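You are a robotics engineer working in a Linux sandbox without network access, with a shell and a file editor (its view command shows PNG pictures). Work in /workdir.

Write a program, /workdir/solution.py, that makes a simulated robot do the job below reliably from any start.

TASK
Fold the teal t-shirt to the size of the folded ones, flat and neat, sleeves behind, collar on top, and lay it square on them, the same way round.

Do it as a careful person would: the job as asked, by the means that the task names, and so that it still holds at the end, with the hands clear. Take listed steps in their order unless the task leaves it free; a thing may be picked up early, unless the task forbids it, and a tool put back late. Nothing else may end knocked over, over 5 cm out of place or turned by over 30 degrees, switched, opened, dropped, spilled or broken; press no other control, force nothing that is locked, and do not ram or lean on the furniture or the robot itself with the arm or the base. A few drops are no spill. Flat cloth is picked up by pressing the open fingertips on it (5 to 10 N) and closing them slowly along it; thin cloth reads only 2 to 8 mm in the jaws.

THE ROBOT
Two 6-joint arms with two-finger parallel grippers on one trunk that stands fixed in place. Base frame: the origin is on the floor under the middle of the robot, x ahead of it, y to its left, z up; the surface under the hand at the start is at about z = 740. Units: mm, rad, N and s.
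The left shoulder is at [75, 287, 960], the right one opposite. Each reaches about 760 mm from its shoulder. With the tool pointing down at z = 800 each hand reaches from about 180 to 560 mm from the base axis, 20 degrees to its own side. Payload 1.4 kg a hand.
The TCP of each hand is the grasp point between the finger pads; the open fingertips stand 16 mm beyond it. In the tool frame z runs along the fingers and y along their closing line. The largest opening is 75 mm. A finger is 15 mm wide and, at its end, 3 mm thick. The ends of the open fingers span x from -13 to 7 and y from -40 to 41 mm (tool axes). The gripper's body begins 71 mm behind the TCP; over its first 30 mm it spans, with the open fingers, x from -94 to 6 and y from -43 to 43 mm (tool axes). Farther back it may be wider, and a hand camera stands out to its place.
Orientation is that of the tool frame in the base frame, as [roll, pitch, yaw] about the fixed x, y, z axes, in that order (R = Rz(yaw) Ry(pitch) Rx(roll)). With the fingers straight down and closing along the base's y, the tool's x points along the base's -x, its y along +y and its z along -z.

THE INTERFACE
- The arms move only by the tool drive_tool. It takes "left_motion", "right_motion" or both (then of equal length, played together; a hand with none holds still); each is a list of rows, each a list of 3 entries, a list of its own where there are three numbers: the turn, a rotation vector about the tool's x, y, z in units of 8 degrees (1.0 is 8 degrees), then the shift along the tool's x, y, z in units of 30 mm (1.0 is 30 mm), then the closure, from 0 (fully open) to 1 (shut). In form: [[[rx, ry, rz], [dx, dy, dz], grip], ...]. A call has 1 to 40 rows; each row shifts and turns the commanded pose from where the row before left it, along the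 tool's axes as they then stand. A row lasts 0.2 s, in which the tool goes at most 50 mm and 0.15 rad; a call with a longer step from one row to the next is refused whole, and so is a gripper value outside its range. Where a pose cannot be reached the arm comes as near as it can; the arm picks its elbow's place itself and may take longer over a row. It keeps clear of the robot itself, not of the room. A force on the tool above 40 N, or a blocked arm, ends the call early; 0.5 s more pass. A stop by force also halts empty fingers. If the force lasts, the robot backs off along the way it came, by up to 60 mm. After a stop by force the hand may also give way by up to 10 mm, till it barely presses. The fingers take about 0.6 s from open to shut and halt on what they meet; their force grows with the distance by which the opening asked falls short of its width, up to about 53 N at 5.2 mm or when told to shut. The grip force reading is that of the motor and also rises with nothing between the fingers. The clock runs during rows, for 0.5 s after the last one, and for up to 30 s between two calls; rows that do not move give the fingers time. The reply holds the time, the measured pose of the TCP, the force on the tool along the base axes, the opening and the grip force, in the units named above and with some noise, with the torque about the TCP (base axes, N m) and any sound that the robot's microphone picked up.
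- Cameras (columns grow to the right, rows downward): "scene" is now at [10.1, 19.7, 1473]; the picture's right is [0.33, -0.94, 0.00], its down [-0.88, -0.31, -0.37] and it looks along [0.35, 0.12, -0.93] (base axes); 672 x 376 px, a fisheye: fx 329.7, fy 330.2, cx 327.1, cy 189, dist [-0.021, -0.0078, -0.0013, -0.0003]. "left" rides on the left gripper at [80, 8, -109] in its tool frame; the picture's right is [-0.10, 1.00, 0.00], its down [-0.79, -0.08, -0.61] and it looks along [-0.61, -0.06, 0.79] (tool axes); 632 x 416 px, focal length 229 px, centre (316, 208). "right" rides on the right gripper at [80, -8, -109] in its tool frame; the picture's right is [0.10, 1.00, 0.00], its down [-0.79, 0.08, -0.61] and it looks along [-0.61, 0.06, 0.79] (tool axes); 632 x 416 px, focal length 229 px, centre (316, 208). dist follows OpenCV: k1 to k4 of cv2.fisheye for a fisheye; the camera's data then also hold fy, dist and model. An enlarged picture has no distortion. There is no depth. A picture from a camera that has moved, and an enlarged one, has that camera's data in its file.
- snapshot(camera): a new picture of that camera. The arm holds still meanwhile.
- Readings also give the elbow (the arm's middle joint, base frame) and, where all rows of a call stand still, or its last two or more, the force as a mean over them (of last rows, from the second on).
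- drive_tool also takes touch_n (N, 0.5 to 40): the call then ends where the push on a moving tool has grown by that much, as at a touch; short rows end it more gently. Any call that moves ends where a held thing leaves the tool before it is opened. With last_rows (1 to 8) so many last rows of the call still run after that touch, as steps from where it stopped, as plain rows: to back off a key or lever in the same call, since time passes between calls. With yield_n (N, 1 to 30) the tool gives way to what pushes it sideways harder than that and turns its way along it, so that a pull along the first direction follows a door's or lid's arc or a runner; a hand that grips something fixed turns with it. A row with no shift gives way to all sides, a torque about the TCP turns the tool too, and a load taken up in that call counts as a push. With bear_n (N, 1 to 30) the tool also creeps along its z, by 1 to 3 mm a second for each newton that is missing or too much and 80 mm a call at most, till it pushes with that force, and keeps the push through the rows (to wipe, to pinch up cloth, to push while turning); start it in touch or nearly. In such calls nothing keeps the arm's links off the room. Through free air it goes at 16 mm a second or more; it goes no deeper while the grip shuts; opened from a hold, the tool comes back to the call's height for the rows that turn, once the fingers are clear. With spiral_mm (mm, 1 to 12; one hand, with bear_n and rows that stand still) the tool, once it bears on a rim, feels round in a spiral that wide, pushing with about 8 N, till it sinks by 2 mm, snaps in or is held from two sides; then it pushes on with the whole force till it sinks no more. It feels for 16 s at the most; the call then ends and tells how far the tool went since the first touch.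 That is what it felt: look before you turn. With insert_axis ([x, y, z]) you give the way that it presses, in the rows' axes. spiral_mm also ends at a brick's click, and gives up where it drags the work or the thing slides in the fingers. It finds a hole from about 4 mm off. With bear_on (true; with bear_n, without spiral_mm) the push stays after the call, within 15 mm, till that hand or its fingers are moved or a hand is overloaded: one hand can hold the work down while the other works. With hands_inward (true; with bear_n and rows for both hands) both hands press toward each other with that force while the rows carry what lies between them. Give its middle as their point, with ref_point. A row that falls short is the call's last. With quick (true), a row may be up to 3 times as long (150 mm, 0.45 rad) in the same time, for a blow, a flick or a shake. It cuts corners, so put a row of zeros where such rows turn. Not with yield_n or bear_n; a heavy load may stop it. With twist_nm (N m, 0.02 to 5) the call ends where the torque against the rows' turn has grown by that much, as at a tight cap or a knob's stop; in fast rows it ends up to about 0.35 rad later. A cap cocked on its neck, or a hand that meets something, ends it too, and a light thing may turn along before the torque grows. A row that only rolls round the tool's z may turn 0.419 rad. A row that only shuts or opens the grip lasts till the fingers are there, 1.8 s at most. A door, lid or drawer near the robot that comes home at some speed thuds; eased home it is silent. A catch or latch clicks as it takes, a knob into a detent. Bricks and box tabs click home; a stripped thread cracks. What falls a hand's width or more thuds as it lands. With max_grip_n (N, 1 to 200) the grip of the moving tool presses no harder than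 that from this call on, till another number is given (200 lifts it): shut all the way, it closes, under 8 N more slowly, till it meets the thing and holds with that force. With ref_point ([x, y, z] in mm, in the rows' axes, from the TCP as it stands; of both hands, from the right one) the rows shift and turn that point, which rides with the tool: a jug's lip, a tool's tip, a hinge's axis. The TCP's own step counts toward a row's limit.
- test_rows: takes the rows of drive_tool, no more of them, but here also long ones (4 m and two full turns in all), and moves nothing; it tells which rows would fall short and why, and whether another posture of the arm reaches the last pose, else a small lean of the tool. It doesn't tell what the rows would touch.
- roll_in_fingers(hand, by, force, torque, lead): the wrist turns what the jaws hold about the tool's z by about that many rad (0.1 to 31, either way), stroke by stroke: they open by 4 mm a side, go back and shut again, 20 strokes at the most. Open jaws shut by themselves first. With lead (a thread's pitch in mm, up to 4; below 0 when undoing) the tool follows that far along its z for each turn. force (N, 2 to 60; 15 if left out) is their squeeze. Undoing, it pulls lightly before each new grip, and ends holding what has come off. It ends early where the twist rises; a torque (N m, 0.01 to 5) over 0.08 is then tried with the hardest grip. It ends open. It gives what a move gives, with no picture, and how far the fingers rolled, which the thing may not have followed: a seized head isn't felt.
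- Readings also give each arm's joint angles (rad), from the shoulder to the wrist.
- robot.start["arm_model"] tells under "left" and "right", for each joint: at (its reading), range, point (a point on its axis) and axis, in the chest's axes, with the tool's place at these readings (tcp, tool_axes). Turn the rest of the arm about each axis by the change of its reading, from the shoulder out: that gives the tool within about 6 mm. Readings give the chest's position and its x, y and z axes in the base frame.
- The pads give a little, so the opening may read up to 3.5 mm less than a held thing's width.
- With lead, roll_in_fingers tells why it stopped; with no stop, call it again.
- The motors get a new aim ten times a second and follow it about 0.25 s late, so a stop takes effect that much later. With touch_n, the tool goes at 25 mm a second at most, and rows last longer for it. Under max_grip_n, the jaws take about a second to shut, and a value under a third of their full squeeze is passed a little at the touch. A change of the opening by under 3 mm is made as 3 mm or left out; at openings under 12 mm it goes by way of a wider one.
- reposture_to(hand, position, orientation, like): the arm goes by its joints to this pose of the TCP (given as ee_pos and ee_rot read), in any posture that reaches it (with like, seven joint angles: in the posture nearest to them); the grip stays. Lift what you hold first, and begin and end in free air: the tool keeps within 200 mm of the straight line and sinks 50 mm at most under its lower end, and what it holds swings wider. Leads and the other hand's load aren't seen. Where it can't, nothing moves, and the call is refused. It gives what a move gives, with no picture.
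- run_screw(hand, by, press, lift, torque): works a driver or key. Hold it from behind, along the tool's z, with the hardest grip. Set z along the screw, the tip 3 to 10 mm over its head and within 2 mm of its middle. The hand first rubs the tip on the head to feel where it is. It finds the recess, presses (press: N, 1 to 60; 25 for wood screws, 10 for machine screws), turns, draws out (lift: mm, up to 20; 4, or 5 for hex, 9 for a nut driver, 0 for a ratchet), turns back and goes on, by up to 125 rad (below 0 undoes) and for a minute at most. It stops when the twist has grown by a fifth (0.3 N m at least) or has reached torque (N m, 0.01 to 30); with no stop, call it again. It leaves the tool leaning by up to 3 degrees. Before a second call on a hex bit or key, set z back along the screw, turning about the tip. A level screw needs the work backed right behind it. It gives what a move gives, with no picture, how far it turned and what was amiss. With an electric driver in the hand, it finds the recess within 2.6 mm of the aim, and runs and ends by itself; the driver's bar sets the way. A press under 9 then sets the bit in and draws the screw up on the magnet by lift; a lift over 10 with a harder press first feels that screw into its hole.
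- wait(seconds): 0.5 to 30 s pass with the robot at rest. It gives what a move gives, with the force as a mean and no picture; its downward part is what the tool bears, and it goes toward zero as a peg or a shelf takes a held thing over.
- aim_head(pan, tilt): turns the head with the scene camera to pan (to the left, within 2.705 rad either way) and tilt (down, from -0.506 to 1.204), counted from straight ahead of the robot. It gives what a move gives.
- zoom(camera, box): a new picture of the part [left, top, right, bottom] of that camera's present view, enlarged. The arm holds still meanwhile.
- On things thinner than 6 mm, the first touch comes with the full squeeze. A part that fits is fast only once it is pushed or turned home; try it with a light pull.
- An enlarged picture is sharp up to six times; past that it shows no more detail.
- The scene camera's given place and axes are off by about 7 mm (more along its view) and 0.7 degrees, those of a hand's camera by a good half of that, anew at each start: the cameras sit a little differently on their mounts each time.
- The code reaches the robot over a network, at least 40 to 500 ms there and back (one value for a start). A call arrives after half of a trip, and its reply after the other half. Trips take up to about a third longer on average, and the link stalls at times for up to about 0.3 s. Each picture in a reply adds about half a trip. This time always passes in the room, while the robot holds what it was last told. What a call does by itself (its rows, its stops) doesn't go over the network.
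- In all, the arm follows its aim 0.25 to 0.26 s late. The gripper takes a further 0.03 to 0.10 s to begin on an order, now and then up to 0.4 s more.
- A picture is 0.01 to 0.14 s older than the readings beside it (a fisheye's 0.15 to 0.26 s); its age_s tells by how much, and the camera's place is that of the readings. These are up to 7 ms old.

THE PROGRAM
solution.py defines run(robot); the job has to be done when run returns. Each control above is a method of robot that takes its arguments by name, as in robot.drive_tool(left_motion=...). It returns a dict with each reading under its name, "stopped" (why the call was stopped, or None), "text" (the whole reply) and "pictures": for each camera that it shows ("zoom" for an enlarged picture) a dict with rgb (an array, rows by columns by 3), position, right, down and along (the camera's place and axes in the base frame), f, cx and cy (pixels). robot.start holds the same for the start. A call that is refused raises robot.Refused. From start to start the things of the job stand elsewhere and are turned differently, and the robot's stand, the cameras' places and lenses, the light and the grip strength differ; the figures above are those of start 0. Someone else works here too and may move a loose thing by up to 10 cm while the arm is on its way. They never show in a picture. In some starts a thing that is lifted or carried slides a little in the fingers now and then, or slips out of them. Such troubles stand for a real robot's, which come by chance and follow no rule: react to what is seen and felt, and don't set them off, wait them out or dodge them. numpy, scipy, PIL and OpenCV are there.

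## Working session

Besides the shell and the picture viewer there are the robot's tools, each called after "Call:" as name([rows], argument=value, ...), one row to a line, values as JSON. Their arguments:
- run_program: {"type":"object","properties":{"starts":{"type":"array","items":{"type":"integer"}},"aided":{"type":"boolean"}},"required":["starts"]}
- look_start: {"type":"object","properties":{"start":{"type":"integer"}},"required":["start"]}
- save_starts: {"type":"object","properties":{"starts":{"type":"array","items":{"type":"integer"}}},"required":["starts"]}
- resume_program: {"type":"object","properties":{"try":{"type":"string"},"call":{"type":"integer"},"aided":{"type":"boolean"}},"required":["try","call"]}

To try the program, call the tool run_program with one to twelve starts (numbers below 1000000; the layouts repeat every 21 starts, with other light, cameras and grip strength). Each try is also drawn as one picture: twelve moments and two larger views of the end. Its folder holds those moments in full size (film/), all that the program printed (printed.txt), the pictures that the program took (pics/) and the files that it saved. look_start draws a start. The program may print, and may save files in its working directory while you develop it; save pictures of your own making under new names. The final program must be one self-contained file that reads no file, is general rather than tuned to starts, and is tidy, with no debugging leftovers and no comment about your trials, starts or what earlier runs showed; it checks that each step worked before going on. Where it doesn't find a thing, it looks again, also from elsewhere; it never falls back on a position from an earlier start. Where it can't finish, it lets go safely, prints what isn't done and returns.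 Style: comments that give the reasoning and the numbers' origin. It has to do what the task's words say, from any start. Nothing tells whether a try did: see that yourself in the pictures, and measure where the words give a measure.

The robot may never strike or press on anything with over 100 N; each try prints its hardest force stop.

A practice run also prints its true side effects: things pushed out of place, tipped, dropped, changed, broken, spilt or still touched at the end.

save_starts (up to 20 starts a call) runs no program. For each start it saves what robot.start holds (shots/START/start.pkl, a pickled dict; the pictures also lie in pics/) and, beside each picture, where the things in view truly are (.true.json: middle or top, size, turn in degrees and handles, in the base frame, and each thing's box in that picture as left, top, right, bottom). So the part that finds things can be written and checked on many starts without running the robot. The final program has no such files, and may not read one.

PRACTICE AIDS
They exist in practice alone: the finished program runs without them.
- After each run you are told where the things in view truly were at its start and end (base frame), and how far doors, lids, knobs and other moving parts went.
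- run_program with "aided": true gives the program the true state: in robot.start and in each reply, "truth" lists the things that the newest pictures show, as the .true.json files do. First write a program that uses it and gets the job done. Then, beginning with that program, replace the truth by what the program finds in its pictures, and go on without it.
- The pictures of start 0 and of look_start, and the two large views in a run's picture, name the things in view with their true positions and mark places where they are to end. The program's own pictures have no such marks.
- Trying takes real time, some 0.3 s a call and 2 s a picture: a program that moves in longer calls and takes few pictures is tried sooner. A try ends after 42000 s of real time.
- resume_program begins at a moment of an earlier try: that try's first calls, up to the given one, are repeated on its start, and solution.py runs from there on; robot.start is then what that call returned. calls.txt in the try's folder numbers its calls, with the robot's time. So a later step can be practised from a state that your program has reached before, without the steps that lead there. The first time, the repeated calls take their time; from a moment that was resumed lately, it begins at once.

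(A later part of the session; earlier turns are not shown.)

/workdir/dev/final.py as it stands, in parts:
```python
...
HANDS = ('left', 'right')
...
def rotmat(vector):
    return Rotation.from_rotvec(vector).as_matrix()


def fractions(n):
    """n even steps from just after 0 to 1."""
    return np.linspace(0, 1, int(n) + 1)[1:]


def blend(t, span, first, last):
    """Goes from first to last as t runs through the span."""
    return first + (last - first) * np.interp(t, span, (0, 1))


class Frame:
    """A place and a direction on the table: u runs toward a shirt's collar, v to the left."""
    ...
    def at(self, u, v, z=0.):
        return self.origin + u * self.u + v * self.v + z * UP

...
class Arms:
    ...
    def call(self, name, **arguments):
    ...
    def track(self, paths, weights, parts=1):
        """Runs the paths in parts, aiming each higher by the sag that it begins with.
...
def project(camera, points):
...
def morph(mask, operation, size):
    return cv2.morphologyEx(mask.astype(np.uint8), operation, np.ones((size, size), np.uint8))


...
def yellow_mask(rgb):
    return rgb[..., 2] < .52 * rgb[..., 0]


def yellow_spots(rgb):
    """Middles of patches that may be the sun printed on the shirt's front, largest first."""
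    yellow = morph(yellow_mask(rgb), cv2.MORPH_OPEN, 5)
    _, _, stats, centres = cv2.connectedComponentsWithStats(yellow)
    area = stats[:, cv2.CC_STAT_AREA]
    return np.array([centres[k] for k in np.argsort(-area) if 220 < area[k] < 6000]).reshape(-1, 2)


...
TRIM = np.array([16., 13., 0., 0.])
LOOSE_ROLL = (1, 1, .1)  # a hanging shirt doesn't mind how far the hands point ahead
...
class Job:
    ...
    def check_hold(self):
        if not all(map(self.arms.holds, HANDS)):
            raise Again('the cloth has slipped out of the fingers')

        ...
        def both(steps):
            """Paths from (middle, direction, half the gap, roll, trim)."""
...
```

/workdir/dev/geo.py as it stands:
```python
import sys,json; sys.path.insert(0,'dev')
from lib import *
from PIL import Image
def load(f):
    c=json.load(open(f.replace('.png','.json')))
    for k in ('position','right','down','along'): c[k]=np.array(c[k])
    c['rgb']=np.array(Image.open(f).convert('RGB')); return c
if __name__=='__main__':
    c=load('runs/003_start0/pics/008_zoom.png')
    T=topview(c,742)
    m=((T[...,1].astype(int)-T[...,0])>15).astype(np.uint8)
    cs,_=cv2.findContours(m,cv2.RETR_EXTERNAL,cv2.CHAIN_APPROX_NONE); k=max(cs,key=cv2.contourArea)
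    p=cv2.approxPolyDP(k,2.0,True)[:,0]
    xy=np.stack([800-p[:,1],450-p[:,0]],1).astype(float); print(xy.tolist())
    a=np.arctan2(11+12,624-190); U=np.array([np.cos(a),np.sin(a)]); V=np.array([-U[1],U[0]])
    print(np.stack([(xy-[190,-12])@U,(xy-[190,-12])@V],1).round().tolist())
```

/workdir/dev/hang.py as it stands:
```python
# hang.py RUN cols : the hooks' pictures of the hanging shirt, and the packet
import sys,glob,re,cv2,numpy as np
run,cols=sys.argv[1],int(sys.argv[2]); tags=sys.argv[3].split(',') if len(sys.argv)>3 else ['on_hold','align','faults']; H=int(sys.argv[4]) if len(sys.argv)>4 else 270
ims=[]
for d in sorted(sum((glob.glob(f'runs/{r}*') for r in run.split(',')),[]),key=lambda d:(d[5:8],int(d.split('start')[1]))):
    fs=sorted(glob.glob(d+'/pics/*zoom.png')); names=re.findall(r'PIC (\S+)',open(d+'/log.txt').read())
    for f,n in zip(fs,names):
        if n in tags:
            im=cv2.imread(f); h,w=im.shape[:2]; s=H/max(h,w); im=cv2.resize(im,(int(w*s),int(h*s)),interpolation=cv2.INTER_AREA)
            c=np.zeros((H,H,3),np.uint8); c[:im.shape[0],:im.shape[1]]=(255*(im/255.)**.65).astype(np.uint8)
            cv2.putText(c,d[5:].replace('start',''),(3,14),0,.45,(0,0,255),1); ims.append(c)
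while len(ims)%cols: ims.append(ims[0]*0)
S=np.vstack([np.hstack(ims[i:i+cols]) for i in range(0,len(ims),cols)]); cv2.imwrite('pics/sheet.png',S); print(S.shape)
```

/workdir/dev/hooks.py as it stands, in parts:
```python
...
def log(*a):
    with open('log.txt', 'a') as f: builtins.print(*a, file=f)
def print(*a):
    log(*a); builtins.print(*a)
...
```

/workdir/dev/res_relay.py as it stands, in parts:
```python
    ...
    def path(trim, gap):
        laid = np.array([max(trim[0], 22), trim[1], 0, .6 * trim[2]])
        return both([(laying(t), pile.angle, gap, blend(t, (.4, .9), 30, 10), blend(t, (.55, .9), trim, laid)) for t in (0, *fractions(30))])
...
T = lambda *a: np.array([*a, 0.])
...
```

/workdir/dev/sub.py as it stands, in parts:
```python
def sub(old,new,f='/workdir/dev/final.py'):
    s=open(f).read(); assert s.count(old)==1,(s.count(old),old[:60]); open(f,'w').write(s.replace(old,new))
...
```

View /workdir/pics/sheet.png

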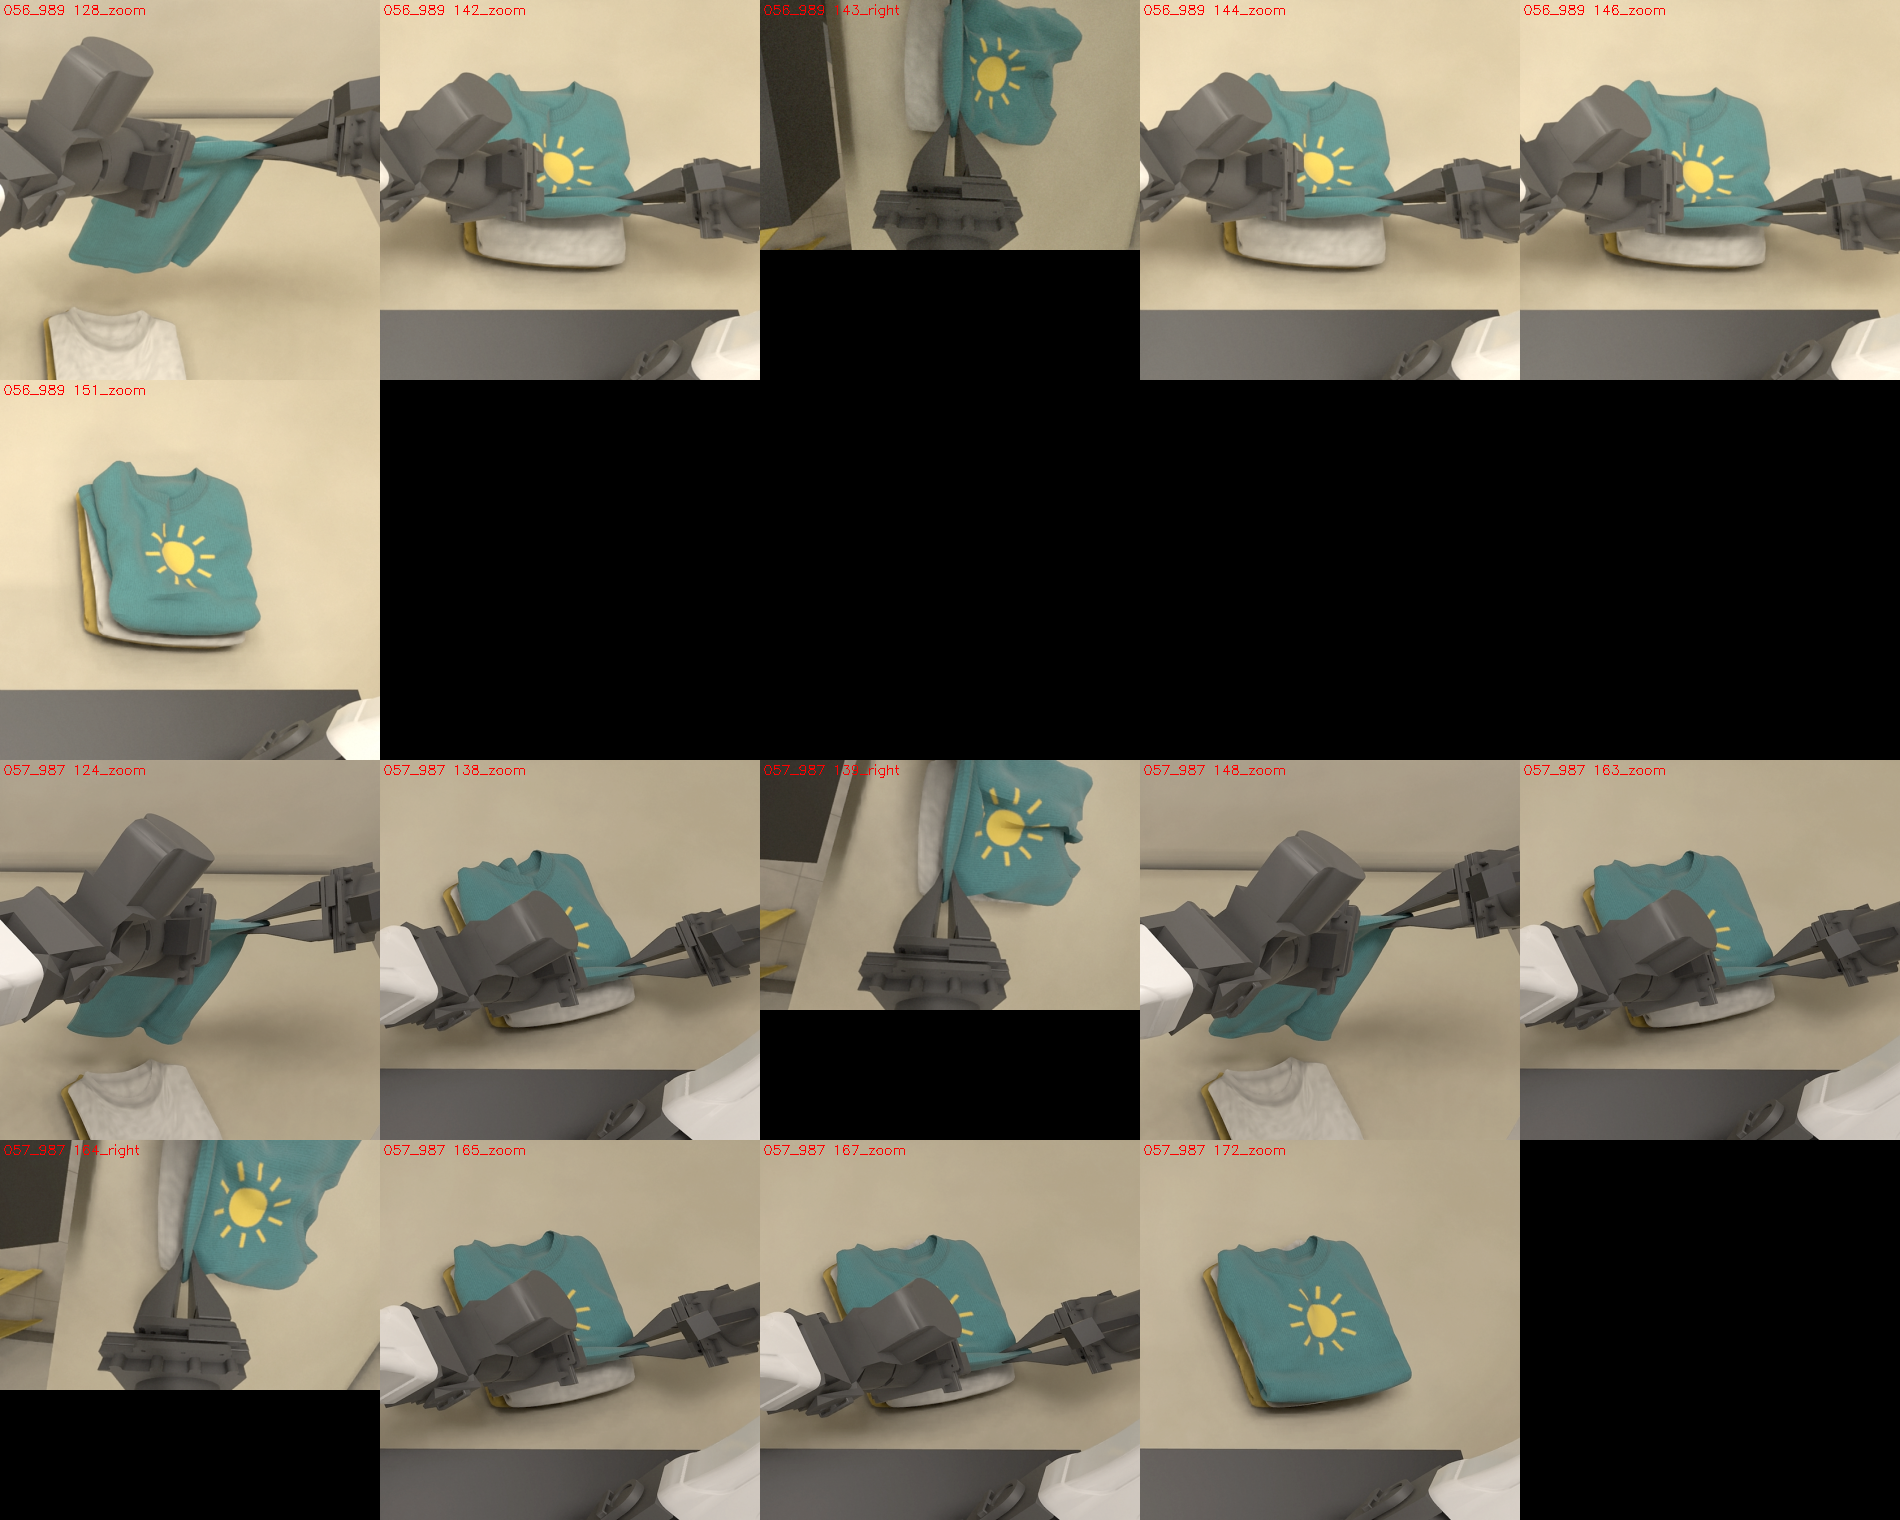

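```bash
cd /workdir; cat > dev/pleat.py <<'EOF'
import sys,glob,re,json,numpy as np,cv2; sys.path.insert(0,'/workdir/dev')
from geo import load
import final as F
ims=[]
for d in sorted(sum((glob.glob(f'runs/{r}*') for r in sys.argv[1].split(',')),[])):
    src=d if 'pile [' in open(d+'/log.txt').read() else 'runs/053_'+d.split('_')[1]
    t=open(src+'/log.txt').read().split('PIC on_hold')[0]
    x,y,a=map(float,re.findall(r'  pile \[ *(\S+) +(\S+) +\S+ *\] (\S+)',t)[-1]); pile=F.Frame((x,y),a)
    regs=re.findall(r'reg \[(.*?)\] \[(.*?)\]',t)[-1]; shift=np.array(regs[0].split(),float); turn=F.rotmat(np.radians(np.array(regs[1].split(),float)))
    for f in sorted(glob.glob(d+'/pics/*right.png'))[1:]:
        c=load(f); c=dict(c)
        if c['position'][1]>-200 or c['position'][2]<900: continue
        # the fingertip from the camera's mount
        M=np.array([[0.10,1.00,0.00],[-0.79,0.08,-0.61],[-0.61,0.06,0.79]]); R=np.array([c['right'],c['down'],c['along']]).T@M
        tip=c['position']+R@np.array([-80,8,125.])
        c['position']=tip+turn@(c['position']-tip)+shift*[1,1,0]; c['position'][2]+=822-tip[2]
        for k in ('right','down','along'): c[k]=turn@c[k]
        u,v=np.meshgrid(np.arange(165,-165,-1.),np.arange(145,-145,-1.),indexing='ij')
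        uv=F.project(c,pile.at(0,0,803)+u[...,None]*pile.u+v[...,None]*pile.v).astype(np.float32)
        im=cv2.remap(c['rgb'],uv[...,0],uv[...,1],cv2.INTER_LINEAR)
        sp=F.yellow_spots(im); s=sp[np.argmin(np.linalg.norm(sp-[145,165],axis=1))]
        P=np.argwhere(F.morph(F.yellow_mask(im),cv2.MORPH_OPEN,2))[:,::-1]-s; P=P[np.linalg.norm(P,axis=1)<55]
        g=im[...,1].astype(np.float32); bh=1-g/np.maximum(cv2.morphologyEx(g,cv2.MORPH_CLOSE,np.ones((1,9),np.uint8)),1)
        ok=F.morph(F.yellow_mask(im)|(im[...,0]>im[...,1]*.85),cv2.MORPH_DILATE,5)==0
        zone=np.zeros_like(ok); zone[max(int(s[1])-65,0):int(s[1])-10,int(s[0])-45:int(s[0])+45]=1
        print(f[5:].replace('/pics',''),'across %.0f far %.0f area %d'%(np.ptp(P[:,0]),-P[:,1].min(),len(P)),'dark',[int(((bh>k)&ok&zone).sum()) for k in (.1,.15,.25)])
        o=np.ascontiguousarray((255*(im/255.)**.7).astype(np.uint8)); cv2.putText(o,d[5:].replace('start','')+' '+f[-13:-10],(3,14),0,.45,(255,0,0),1); ims.append(o)
cols=6
while len(ims)%cols: ims.append(ims[0]*0)
S=np.vstack([np.hstack(ims[i:i+cols]) for i in range(0,len(ims),cols)]); cv2.imwrite('pics/sheet.png',S[...,::-1])
EOF
python3 dev/pleat.py 054,055,056,057
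```

```text
054_start987/140_right.png across 103 far 54 area 2788 dark [149, 124, 102]
054_start987/162_right.png across 98 far 49 area 2288 dark [8, 0, 0]
055_start989/144_right.png across 84 far 40 area 1536 dark [181, 67, 4]
055_start989/167_right.png across 84 far 39 area 1640 dark [112, 8, 0]
057_start987/164_right.png across 98 far 53 area 2595 dark [33, 0, 0]
```

View /workdir/pics/sheet.png

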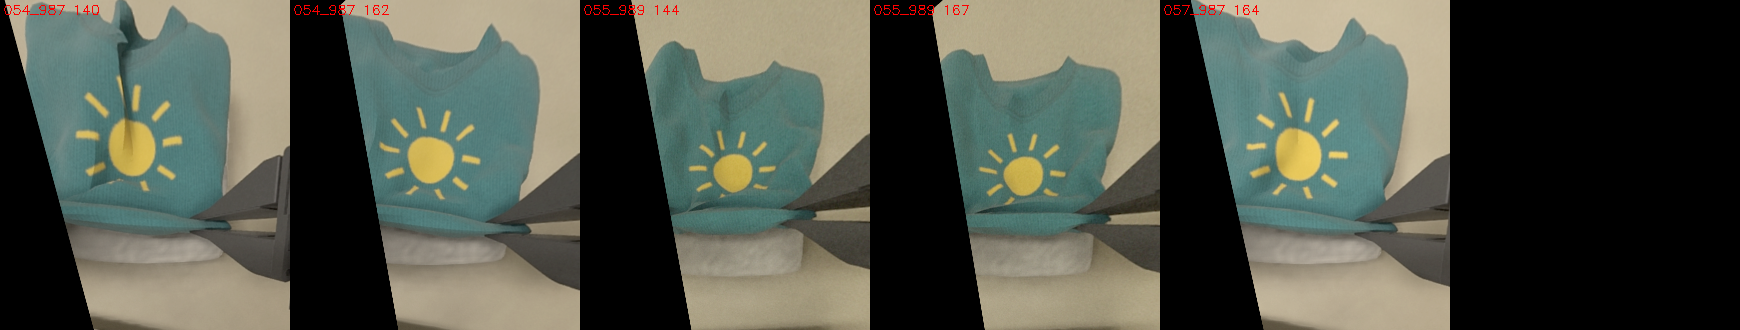

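```bash
cd /workdir; cat dev/sub.py; python3 - <<'EOF'
import sys; sys.path.insert(0,'dev')
from sub import sub
sub("SPREAD = 10.  #","SPREAD = 14.  #")
sub("""        lift = both([(middle + (high - middle) * t, strip.angle, blend(t, (0, .3), shut, taut), 30 * t,
                      blend(t, (.15, .6), 0, TRIM)) for t in fractions(17)])
        arms.track({h: lift[h][:3] for h in HANDS}, LOOSE_ROLL)  # 50 mm up, it can still be put back
        self.check_hold()
        arms.track({h: lift[h][3:] for h in HANDS}, LOOSE_ROLL, parts=2)
        self.check_hold()
""","""        lift = both([(middle + (high - middle) * t, strip.angle, blend(t, (0, .3), shut, taut), 30 * t,
                      blend(t, (.15, .6), 0, TRIM / 4)) for t in fractions(17)])
        arms.track({h: lift[h][:3] for h in HANDS}, LOOSE_ROLL)  # 50 mm up, it can still be put back
        self.check_hold()
        arms.track({h: lift[h][3:] for h in HANDS}, LOOSE_ROLL, parts=2)
        # The pinch has pushed up ridges. Only once they have hung out do the hands take up the trim.
        arms.track(both([(high, strip.angle, taut, 30, blend(t, (0, 1), TRIM / 4, TRIM))
                         for t in fractions(5)]), LOOSE_ROLL)
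        self.check_hold()
""")
EOF
cat >> dev/hooks.py <<'EOF'
_align = Job.align
def align_with_picture(j):
    j.arms.call('snapshot', camera='right'); _align(j)
Job.align = align_with_picture
Job.return_pile = lambda j: True
EOF
cat dev/final.py dev/hooks.py > solution.py; python3 dev/mock.py runs/053_start990 2>&1 | tail -5
```

```text
def sub(old,new,f='/workdir/dev/final.py'):
    s=open(f).read(); assert s.count(old)==1,(s.count(old),old[:60]); open(f,'w').write(s.replace(old,new))
def between(a,b,new,f='/workdir/dev/final.py'):
    s=open(f).read(); assert s.count(a)==1,a; i=s.index(a); k=s.index(b,i); open(f,'w').write(s[:i]+new+s[k:])
Folded to [231. 199.] mm on a pile of [232. 191.] mm; near, right, far and left edge stand out by [-11.   5.  11.   3.] mm.
Done.
calls 90 clock 143.10000000000014 /tmp/mock/900_start990/log.txt
```

Call:
run_program(starts=[1008,1009,1010,1012,1014,1015,1016,1017,1018,1019,1020,1022])

```text
start 1008: the program ran to its end; ended at 218 s after 98 calls; force stops 0; side effects: guest pile was pushed out of place; picture: runs/058_start1008/film.png
truly, at the start (base frame, mm): teal t-shirt middle [421.0, 0.0, 742.0], its own corners (two of the hem, then the upper outer ends) [[199.0, -178.0, 742.0], [181.0, 154.0, 742.0], [523.0, 258.0, 743.0], [549.0, -246.0, 743.0]], the middle of its top edge [624.0, 11.0, 742.0], 100% lying open; folded white t-shirt middle [336.0, -409.0, 771.0], turned -73.0 degrees; folded yellow t-shirt middle [346.0, -398.0, 750.0], turned -75.0 degrees
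truly, at the end (base frame, mm): teal t-shirt middle [339.0, -331.0, 795.0], its own corners (two of the hem, then the upper outer ends) [[434.0, -288.0, 786.0], [435.0, -380.0, 788.0], [395.0, -267.0, 796.0], [400.0, -350.0, 802.0]], the middle of its top edge [447.0, -300.0, 785.0], 27% lying open; folded white t-shirt middle [347.0, -324.0, 771.0], turned -76.0 degrees; folded yellow t-shirt middle [357.0, -312.0, 750.0], turned -78.0 degrees
Folded to [232. 204.] mm on a pile of [231. 190.] mm; near, right, far and left edge stand out by [ 3. 12. -1.  2.] mm.
Done.

start 1009: the program ran to its end; ended at 195 s after 99 calls; force stops 0; side effects: none; picture: runs/058_start1009/film.png
truly, at the start (base frame, mm): teal t-shirt middle [421.0, 50.0, 742.0], its own corners (two of the hem, then the upper outer ends) [[199.0, -128.0, 742.0], [181.0, 204.0, 742.0], [523.0, 308.0, 743.0], [549.0, -196.0, 743.0]], the middle of its top edge [624.0, 61.0, 742.0], 100% lying open; folded white t-shirt middle [288.0, -291.0, 771.0], turned -93.0 degrees; folded yellow t-shirt middle [298.0, -290.0, 750.0], turned -95.0 degrees
truly, at the end (base frame, mm): teal t-shirt middle [324.0, -287.0, 796.0], its own corners (two of the hem, then the upper outer ends) [[422.0, -268.0, 789.0], [440.0, -311.0, 788.0], [377.0, -236.0, 807.0], [350.0, -354.0, 803.0]], the middle of its top edge [432.0, -276.0, 792.0], 24% lying open; folded white t-shirt middle [334.0, -290.0, 771.0], turned -92.0 degrees; folded yellow t-shirt middle [343.0, -290.0, 750.0], turned -95.0 degrees
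Folded to [231. 179.] mm on a pile of [229. 188.] mm; near, right, far and left edge stand out by [-4. -5.  6. -4.] mm.
Done.

start 1010: the program ran to its end; ended at 188 s after 97 calls; force stops 0; side effects: none; picture: runs/058_start1010/film.png
truly, at the start (base frame, mm): teal t-shirt middle [421.0, 0.0, 742.0], its own corners (two of the hem, then the upper outer ends) [[199.0, -178.0, 742.0], [181.0, 154.0, 742.0], [523.0, 258.0, 743.0], [549.0, -246.0, 743.0]], the middle of its top edge [624.0, 11.0, 742.0], 100% lying open; folded white t-shirt middle [340.0, -376.0, 771.0], turned -108.0 degrees; folded yellow t-shirt middle [350.0, -374.0, 750.0], turned -111.0 degrees
truly, at the end (base frame, mm): teal t-shirt middle [343.0, -327.0, 794.0], its own corners (two of the hem, then the upper outer ends) [[452.0, -312.0, 789.0], [438.0, -363.0, 788.0], [409.0, -283.0, 792.0], [374.0, -378.0, 796.0]], the middle of its top edge [455.0, -318.0, 791.0], 27% lying open; folded white t-shirt middle [354.0, -332.0, 771.0], turned -95.0 degrees; folded yellow t-shirt middle [364.0, -334.0, 750.0], turned -98.0 degrees
Folded to [221. 195.] mm on a pile of [225. 186.] mm; near, right, far and left edge stand out by [-4.  2.  1.  7.] mm.
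Done.

start 1012: the program ran to its end; ended at 236 s after 109 calls; force stops 0; side effects: none; picture: runs/058_start1012/film.png
truly, at the start (base frame, mm): teal t-shirt middle [501.0, 118.0, 742.0], its own corners (two of the hem, then the upper outer ends) [[291.0, -75.0, 742.0], [252.0, 256.0, 742.0], [586.0, 382.0, 743.0], [644.0, -119.0, 743.0]], the middle of its top edge [702.0, 141.0, 742.0], 100% lying open; folded white t-shirt middle [415.0, -307.0, 771.0], turned -93.0 degrees; folded yellow t-shirt middle [425.0, -308.0, 750.0], turned -96.0 degrees
truly, at the end (base frame, mm): teal t-shirt middle [408.0, -290.0, 797.0], its own corners (two of the hem, then the upper outer ends) [[505.0, -249.0, 787.0], [487.0, -303.0, 793.0], [479.0, -259.0, 792.0], [456.0, -319.0, 805.0]], the middle of its top edge [519.0, -277.0, 783.0], 27% lying open; folded white t-shirt middle [414.0, -288.0, 771.0], turned -93.0 degrees; folded yellow t-shirt middle [424.0, -288.0, 750.0], turned -96.0 degrees
Folded to [226. 192.] mm on a pile of [231. 186.] mm; near, right, far and left edge stand out by [-8.  4.  3.  2.] mm.
Done.

start 1014: the program ran to its end; ended at 226 s after 105 calls; force stops 0; side effects: guest pile was pushed out of place; picture: runs/058_start1014/film.png
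truly, at the start (base frame, mm): teal t-shirt middle [421.0, 0.0, 742.0], its own corners (two of the hem, then the upper outer ends) [[199.0, -178.0, 742.0], [181.0, 154.0, 742.0], [523.0, 258.0, 743.0], [549.0, -246.0, 743.0]], the middle of its top edge [624.0, 11.0, 742.0], 100% lying open; folded white t-shirt middle [353.0, -408.0, 771.0], turned -105.0 degrees; folded yellow t-shirt middle [362.0, -408.0, 750.0], turned -107.0 degrees
truly, at the end (base frame, mm): teal t-shirt middle [348.0, -313.0, 796.0], its own corners (two of the hem, then the upper outer ends) [[440.0, -281.0, 789.0], [449.0, -340.0, 791.0], [399.0, -305.0, 794.0], [395.0, -368.0, 798.0]], the middle of its top edge [462.0, -320.0, 782.0], 28% lying open; folded white t-shirt middle [351.0, -316.0, 771.0], turned -93.0 degrees; folded yellow t-shirt middle [361.0, -316.0, 750.0], turned -96.0 degrees
Folded to [228. 191.] mm on a pile of [226. 186.] mm; near, right, far and left edge stand out by [-6.  3.  8.  2.] mm.
Done.

start 1015: the program ran to its end; ended at 213 s after 102 calls; force stops 0; side effects: none; picture: runs/058_start1015/film.png
truly, at the start (base frame, mm): teal t-shirt middle [527.0, 132.0, 742.0], its own corners (two of the hem, then the upper outer ends) [[305.0, -46.0, 742.0], [287.0, 286.0, 742.0], [629.0, 390.0, 743.0], [655.0, -114.0, 743.0]], the middle of its top edge [730.0, 143.0, 742.0], 100% lying open; folded white t-shirt middle [458.0, -290.0, 771.0], turned -103.0 degrees; folded yellow t-shirt middle [468.0, -291.0, 750.0], turned -105.0 degrees
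truly, at the end (base frame, mm): teal t-shirt middle [448.0, -238.0, 797.0], its own corners (two of the hem, then the upper outer ends) [[546.0, -173.0, 786.0], [531.0, -297.0, 785.0], [492.0, -214.0, 798.0], [505.0, -267.0, 812.0]], the middle of its top edge [559.0, -230.0, 783.0], 27% lying open; folded white t-shirt middle [465.0, -243.0, 771.0], turned -100.0 degrees
Folded to [219. 195.] mm on a pile of [221. 184.] mm; near, right, far and left edge stand out by [-3.  1.  1. 11.] mm.
Done.

start 1016: the program ran to its end; ended at 198 s after 104 calls; force stops 0; side effects: guest pile was pushed out of place; picture: runs/058_start1016/film.png
truly, at the start (base frame, mm): teal t-shirt middle [521.0, 50.0, 742.0], its own corners (two of the hem, then the upper outer ends) [[299.0, -128.0, 742.0], [281.0, 204.0, 742.0], [623.0, 308.0, 743.0], [649.0, -196.0, 743.0]], the middle of its top edge [724.0, 61.0, 742.0], 100% lying open; folded white t-shirt middle [477.0, -333.0, 771.0], turned -72.0 degrees; folded yellow t-shirt middle [487.0, -323.0, 750.0], turned -75.0 degrees
truly, at the end (base frame, mm): teal t-shirt middle [471.0, -209.0, 797.0], its own corners (two of the hem, then the upper outer ends) [[551.0, -169.0, 783.0], [568.0, -236.0, 792.0], [531.0, -165.0, 805.0], [536.0, -227.0, 808.0]], the middle of its top edge [580.0, -197.0, 785.0], 27% lying open
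Folded to [226. 196.] mm on a pile of [232. 191.] mm; near, right, far and left edge stand out by [-9.  6.  2. -1.] mm.
Done.

start 1017: the program ran to its end; ended at 218 s after 105 calls; force stops 0; side effects: guest pile was pushed out of place; picture: runs/058_start1017/film.png
truly, at the start (base frame, mm): teal t-shirt middle [521.0, 51.0, 742.0], its own corners (two of the hem, then the upper outer ends) [[299.0, -128.0, 742.0], [281.0, 205.0, 742.0], [623.0, 309.0, 743.0], [649.0, -195.0, 743.0]], the middle of its top edge [724.0, 61.0, 742.0], 100% lying open; folded white t-shirt middle [481.0, -329.0, 771.0], turned -103.0 degrees; folded yellow t-shirt middle [491.0, -330.0, 750.0], turned -106.0 degrees
truly, at the end (base frame, mm): teal t-shirt middle [472.0, -213.0, 794.0], its own corners (two of the hem, then the upper outer ends) [[573.0, -171.0, 787.0], [555.0, -238.0, 787.0], [536.0, -172.0, 791.0], [553.0, -235.0, 791.0]], the middle of its top edge [585.0, -222.0, 783.0], 29% lying open
Folded to [233. 209.] mm on a pile of [224. 185.] mm; near, right, far and left edge stand out by [ 2.  4.  7. 20.] mm.
Done.

start 1018: the program ran to its end; ended at 213 s after 103 calls; force stops 0; side effects: guest pile was pushed out of place; picture: runs/058_start1018/film.png
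truly, at the start (base frame, mm): teal t-shirt middle [506.0, 126.0, 742.0], its own corners (two of the hem, then the upper outer ends) [[300.0, -71.0, 742.0], [253.0, 258.0, 742.0], [584.0, 392.0, 743.0], [655.0, -108.0, 743.0]], the middle of its top edge [707.0, 155.0, 742.0], 100% lying open; folded white t-shirt middle [467.0, -352.0, 771.0], turned -88.0 degrees; folded yellow t-shirt middle [477.0, -348.0, 750.0], turned -91.0 degrees
truly, at the end (base frame, mm): teal t-shirt middle [457.0, -227.0, 796.0], its own corners (two of the hem, then the upper outer ends) [[511.0, -137.0, 793.0], [550.0, -279.0, 785.0], [510.0, -210.0, 788.0], [519.0, -241.0, 799.0]], the middle of its top edge [571.0, -203.0, 783.0], 29% lying open; folded white t-shirt middle [467.0, -234.0, 771.0], turned -89.0 degrees
Folded to [231. 216.] mm on a pile of [226. 186.] mm; near, right, far and left edge stand out by [-0. -0.  5. 30.] mm.
Not done: the shirt isn't within 25 mm of the pile's size; the shirt isn't within 25 mm of the pile's edges.

start 1019: the program ran to its end; ended at 219 s after 98 calls; force stops 0; side effects: none; picture: runs/058_start1019/film.png
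truly, at the start (base frame, mm): teal t-shirt middle [451.0, 48.0, 742.0], its own corners (two of the hem, then the upper outer ends) [[217.0, -115.0, 742.0], [222.0, 218.0, 742.0], [569.0, 299.0, 743.0], [562.0, -206.0, 743.0]], the middle of its top edge [654.0, 45.0, 742.0], 100% lying open; folded white t-shirt middle [337.0, -369.0, 771.0], turned -98.0 degrees; folded yellow t-shirt middle [347.0, -373.0, 750.0], turned -101.0 degrees
truly, at the end (base frame, mm): teal t-shirt middle [334.0, -324.0, 793.0], its own corners (two of the hem, then the upper outer ends) [[443.0, -283.0, 789.0], [417.0, -362.0, 789.0], [414.0, -312.0, 787.0], [398.0, -348.0, 794.0]], the middle of its top edge [441.0, -349.0, 783.0], 29% lying open; folded white t-shirt middle [343.0, -328.0, 771.0], turned -96.0 degrees; folded yellow t-shirt middle [353.0, -331.0, 750.0], turned -98.0 degrees
Folded to [229. 218.] mm on a pile of [227. 188.] mm; near, right, far and left edge stand out by [-0. 17.  2. 12.] mm.
Not done: the shirt isn't within 25 mm of the pile's size.

start 1020: the program ran to its end; ended at 175 s after 97 calls; force stops 0; side effects: none; picture: runs/058_start1020/film.png
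truly, at the start (base frame, mm): teal t-shirt middle [421.0, 50.0, 742.0], its own corners (two of the hem, then the upper outer ends) [[199.0, -128.0, 742.0], [181.0, 204.0, 742.0], [523.0, 308.0, 743.0], [549.0, -196.0, 743.0]], the middle of its top edge [624.0, 61.0, 742.0], 100% lying open; folded white t-shirt middle [409.0, -367.0, 771.0], turned -81.0 degrees; folded yellow t-shirt middle [420.0, -356.0, 750.0], turned -84.0 degrees
truly, at the end (base frame, mm): teal t-shirt middle [397.0, -317.0, 795.0], its own corners (two of the hem, then the upper outer ends) [[482.0, -272.0, 789.0], [511.0, -349.0, 784.0], [431.0, -265.0, 795.0], [465.0, -328.0, 806.0]], the middle of its top edge [507.0, -301.0, 783.0], 27% lying open; folded white t-shirt middle [406.0, -324.0, 771.0], turned -84.0 degrees; folded yellow t-shirt middle [418.0, -316.0, 750.0], turned -86.0 degrees
Folded to [224. 201.] mm on a pile of [223. 185.] mm; near, right, far and left edge stand out by [-3. -4.  4. 21.] mm.
Done.

start 1022: the program ran to its end; ended at 184 s after 101 calls; force stops 0; side effects: guest pile was pushed out of place; picture: runs/058_start1022/film.png
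truly, at the start (base frame, mm): teal t-shirt middle [412.0, 53.0, 742.0], its own corners (two of the hem, then the upper outer ends) [[183.0, -117.0, 742.0], [178.0, 216.0, 742.0], [523.0, 307.0, 743.0], [530.0, -198.0, 743.0]], the middle of its top edge [615.0, 56.0, 742.0], 100% lying open; folded white t-shirt middle [304.0, -371.0, 771.0], turned -102.0 degrees; folded yellow t-shirt middle [314.0, -373.0, 750.0], turned -105.0 degrees
truly, at the end (base frame, mm): teal t-shirt middle [343.0, -329.0, 797.0], its own corners (two of the hem, then the upper outer ends) [[444.0, -291.0, 787.0], [431.0, -354.0, 787.0], [399.0, -317.0, 792.0], [380.0, -378.0, 804.0]], the middle of its top edge [451.0, -330.0, 788.0], 25% lying open; folded white t-shirt middle [347.0, -331.0, 771.0], turned -95.0 degrees; folded yellow t-shirt middle [357.0, -334.0, 750.0], turned -98.0 degrees
Folded to [221. 181.] mm on a pile of [229. 186.] mm; near, right, far and left edge stand out by [-10.  -6.   2.   1.] mm.
Done.
```

```bash
cd /workdir; python3 dev/regr4.py 052,053,058 0 | tail -4; python3 dev/regr.py 058 v | head -16; grep SPLAY runs/058_*/log.txt | cut -c15-; python3 dev/hang.py 058 6 see_trim 320; cp pics/sheet.png pics/sheet_a.png; python3 dev/over.py 058 6 1.0 faults 797
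```

```text
horn [(-0.7, 'SH'), (-0.44, 'ww'), (0.43, 'dup'), (-0.41, 'landgap'), (-0.4, 'gap'), (-0.34, 'touchgap'), (-0.33, 'gap0'), (0.31, 'roll'), (-0.3, 'spL'), (0.27, 'ssun'), (-0.25, 'overT'), (0.23, 'rays'), (-0.22, 'Wn')]
052 12 rays 87±4 W 188±10 Wn 167±7 horn 9±7 SH -1±6 overT 5±4 overL 20±2 sp 22±10 ww 164±6 ws 165±3
053 12 rays 83±5 W 191±10 Wn 170±7 horn 5±10 SH 0±9 overT 6±2 overL 20±2 sp 26±13 ww 168±7 ws 169±6
058 12 rays 85±3 W 195±11 Wn 172±5 horn 4±7 SH 3±7 overT 14±4 overL 27±2 sp 36±9 ww 168±4 ws 166±5
            FL    FR     W shear    sw    ww    ws    wh  ssun   inL   inR   slL   slR    du    jL    jR   gap    dz  roll   spL   spR    px    py    pa
058_1008     11    17   204     1    43   167   167   170   -10    34    39    15    13    -1     7     8    25    14    49    15    14   350  -327    14
058_1009     11     5   178     2    34   161   165   157     1    36    35    15    11    -4     7     7    26     8    48     5    11   334  -289    -2
058_1010     11    17   195     4    40   165   158   173    -4    37    37    13     9    -2     8     9    27     8    60    17    21   348  -329    -4
058_1012     14     7   190     0    39   172   167   170    -4    36    37    15    12    -1     6     9    25     6    58    26    20   402  -281    -2
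058_1014      5     9   189    -7    42   166   165   162    -1    32    34    14    14     5     6     8    26     6    53    19     7   353  -320    -3
058_1015     17    -0   191     5    41   170   161   181    -3    35    35    14     8     2     6     7    24     7    65    29    14   448  -234    -5
058_1016     13     8   195    -0    42   169   166   169    -7    36    35    16    10     5     7     7    25    16    56    16    18   487  -215     3
058_1017     28    14   208    -0    42   164   163   166    -4    36    37    27    15    -1     6     7    27     4    59    22    14   473  -212    -3
058_1018     28     4   205     2    43   177   171   175     1    34    35    14     8    -2     7     7    26     8    56    27    20   460  -234     2
058_1019      4    33   217    -7    40   161   177   146    -7    36    38    14    12     0     7     7    29    11    52    22    23   342  -331    -5
058_1020     21    -7   193    -1    48   169   167   173    -8    38    38    15     8    -1     8     8    30    -4    44    28    10   396  -317     8
058_1022     11    -1   176     1    36   172   164   167   -12    37    33    14     8     1     8     7    29     3    55    18    15   346  -326    -4
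mean        15     9   195    -0    41   168   166   167    -5    36    36    16    10     0     7     7    27     7    55    20    16   395  -285    -0
sd         7.5  10.1  11.5   3.5   3.4   4.5   4.5   8.8   4.1   1.5   1.7   3.4   2.4   2.6   0.7   0.7   1.7   5.0   5.5   6.6   4.7  55.2  46.0   5.5
            FL    FR     W shear    sw    ww    ws    wh  ssun   inL   inR   slL   slR    du    jL    jR   gap    dz  roll   spL   spR    px    py    pa 12
1008/log.txt:  SPLAY 14.0 19.0 12.0 0.0
1009/log.txt:  SPLAY 6.0 13.0 12.0 0.0
1010/log.txt:  SPLAY 19.0 25.0 13.0 0.0
1012/log.txt:  SPLAY 27.0 24.0 8.0 0.0
1014/log.txt:  SPLAY 20.0 11.0 4.0 0.0
1015/log.txt:  SPLAY 31.0 18.0 1.0 0.0
1016/log.txt:  SPLAY 17.0 23.0 12.0 0.0
1017/log.txt:  SPLAY 28.0 20.0 5.0 0.0
1018/log.txt:  SPLAY 29.0 22.0 6.0 0.0
1019/log.txt:  SPLAY 23.0 28.0 18.0 0.0
1020/log.txt:  SPLAY 31.0 15.0 -2.0 0.0
1022/log.txt:  SPLAY 20.0 19.0 9.0 0.0
(640, 1920, 3)
(660, 1740, 3)
```

View /workdir/pics/sheet.png

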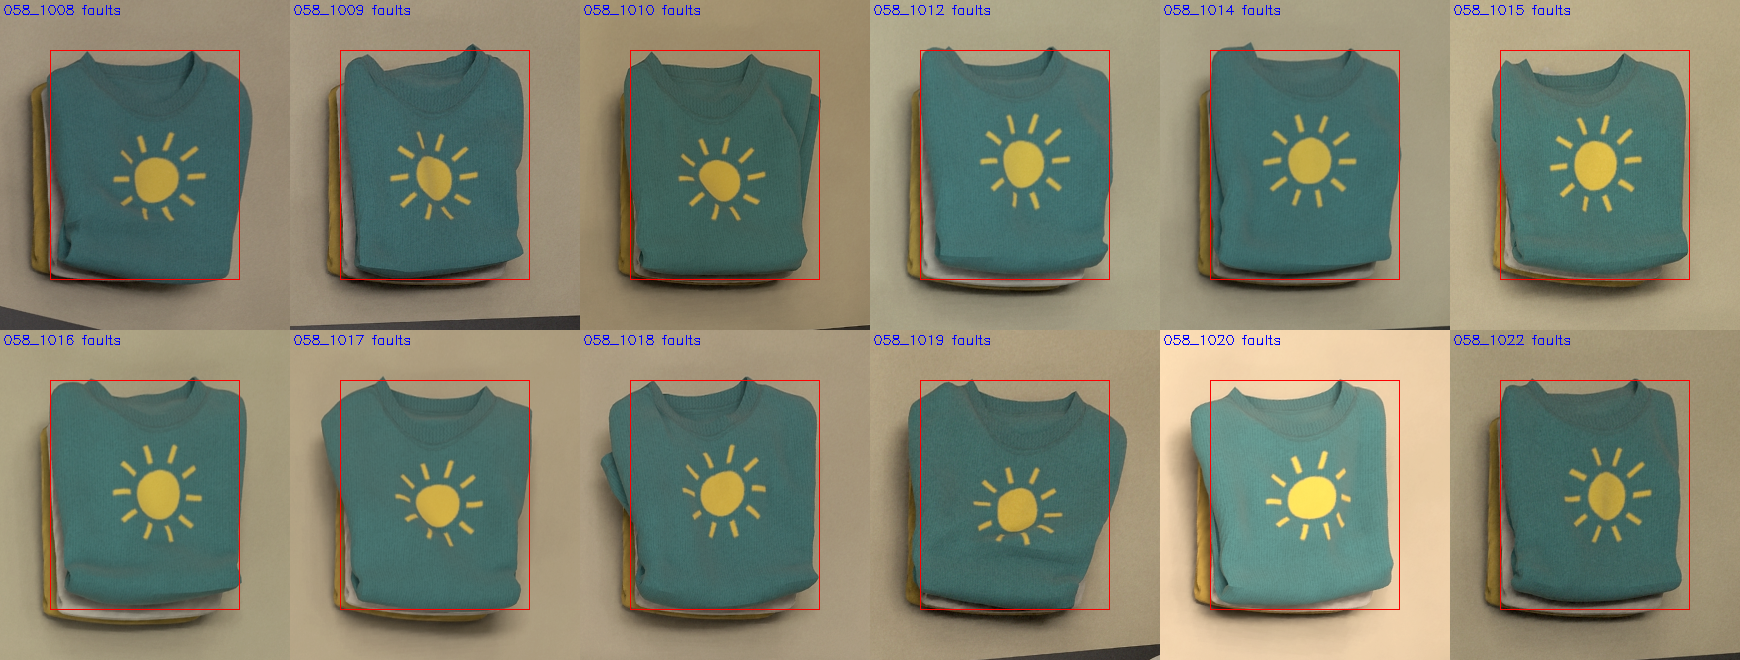

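View /workdir/pics/sheet_a.png

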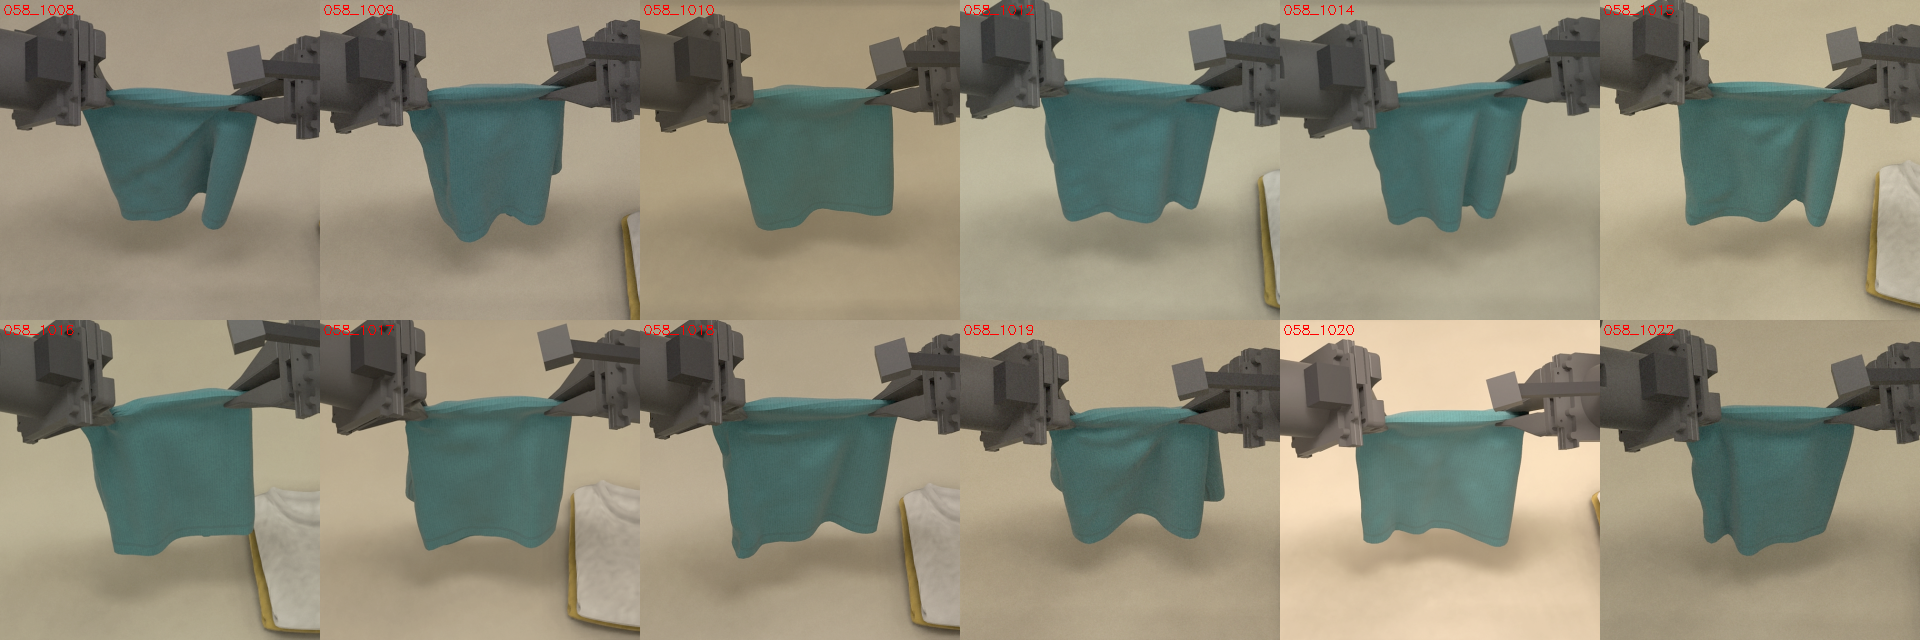

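```bash
cd /workdir; python3 dev/regr4.py 040,042,043,044,045,048,050,052,053,058 0 >/dev/null; python3 - <<'EOF'
import pickle,numpy as np
rows=pickle.load(open('/tmp/rows4.pkl','rb'))
for r in rows: r['late']=float(r['n'][:3]=='058'); r['dsp']=r['sp']-r['sp0']; r['flare']=r['W']-r['Wn']; r['sl']=r['slL']+r['slR']; r['ins']=r['inL']+r['inR']
def fit(y,ks):
    X=np.array([[1]+[r[k] for k in ks] for r in rows]); Y=np.array([r[y] for r in rows]); b=np.linalg.lstsq(X,Y,rcond=None)[0]; e=Y-X@b
    se=np.sqrt(np.diag(np.linalg.inv(X.T@X)))*e.std(); print(y,'sd %.1f res %.1f'%(Y.std(),e.std()),*[f'{k} {x:.2f}±{s:.2f}' for k,x,s in zip(ks,b[1:],se[1:])],sep='  ')
for y in ('W','Wn','flare','rays'): fit(y,['ww','ws','wh','sp0','dsp','overT','late','sl','ins','roll'])
EOF
python3 dev/pleat.py 058
```

```text
W  sd 13.8 res 10.2  ww 0.13±0.30  ws 0.51±0.23  wh 0.19±0.16  sp0 -0.59±0.15  dsp 0.18±0.15  overT 0.29±0.29  late -2.51±4.25  sl 0.06±0.12  ins -0.09±0.35  roll 0.14±0.11
Wn  sd 8.7 res 4.6  ww 0.59±0.14  ws 0.29±0.10  wh 0.12±0.07  sp0 -0.04±0.07  dsp 0.17±0.07  overT -0.23±0.13  late 0.69±1.94  sl 0.06±0.05  ins -0.66±0.16  roll -0.03±0.05
flare  sd 11.1 res 9.6  ww -0.46±0.28  ws 0.23±0.22  wh 0.07±0.15  sp0 -0.55±0.14  dsp 0.00±0.14  overT 0.52±0.28  late -3.20±4.01  sl 0.01±0.11  ins 0.57±0.33  roll 0.17±0.10
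rays  sd 4.0 res 3.7  ww -0.19±0.11  ws 0.07±0.08  wh -0.01±0.06  sp0 0.03±0.05  dsp 0.05±0.06  overT 0.10±0.11  late -0.41±1.55  sl -0.04±0.04  ins 0.02±0.13  roll 0.02±0.04Traceback (most recent call last):
  File "/workdir/dev/pleat.py", line 21, in <module>
    sp=F.yellow_spots(im); s=sp[np.argmin(np.linalg.norm(sp-[145,165],axis=1))]
                                ~~~~~~~~~^^^^^^^^^^^^^^^^^^^^^^^^^^^^^^^^^^^^^
    return _wrapfunc(a, 'argmin', axis=axis, out=out, **kwds)
    return bound(*args, **kwds)
ValueError: attempt to get argmin of an empty sequence
```

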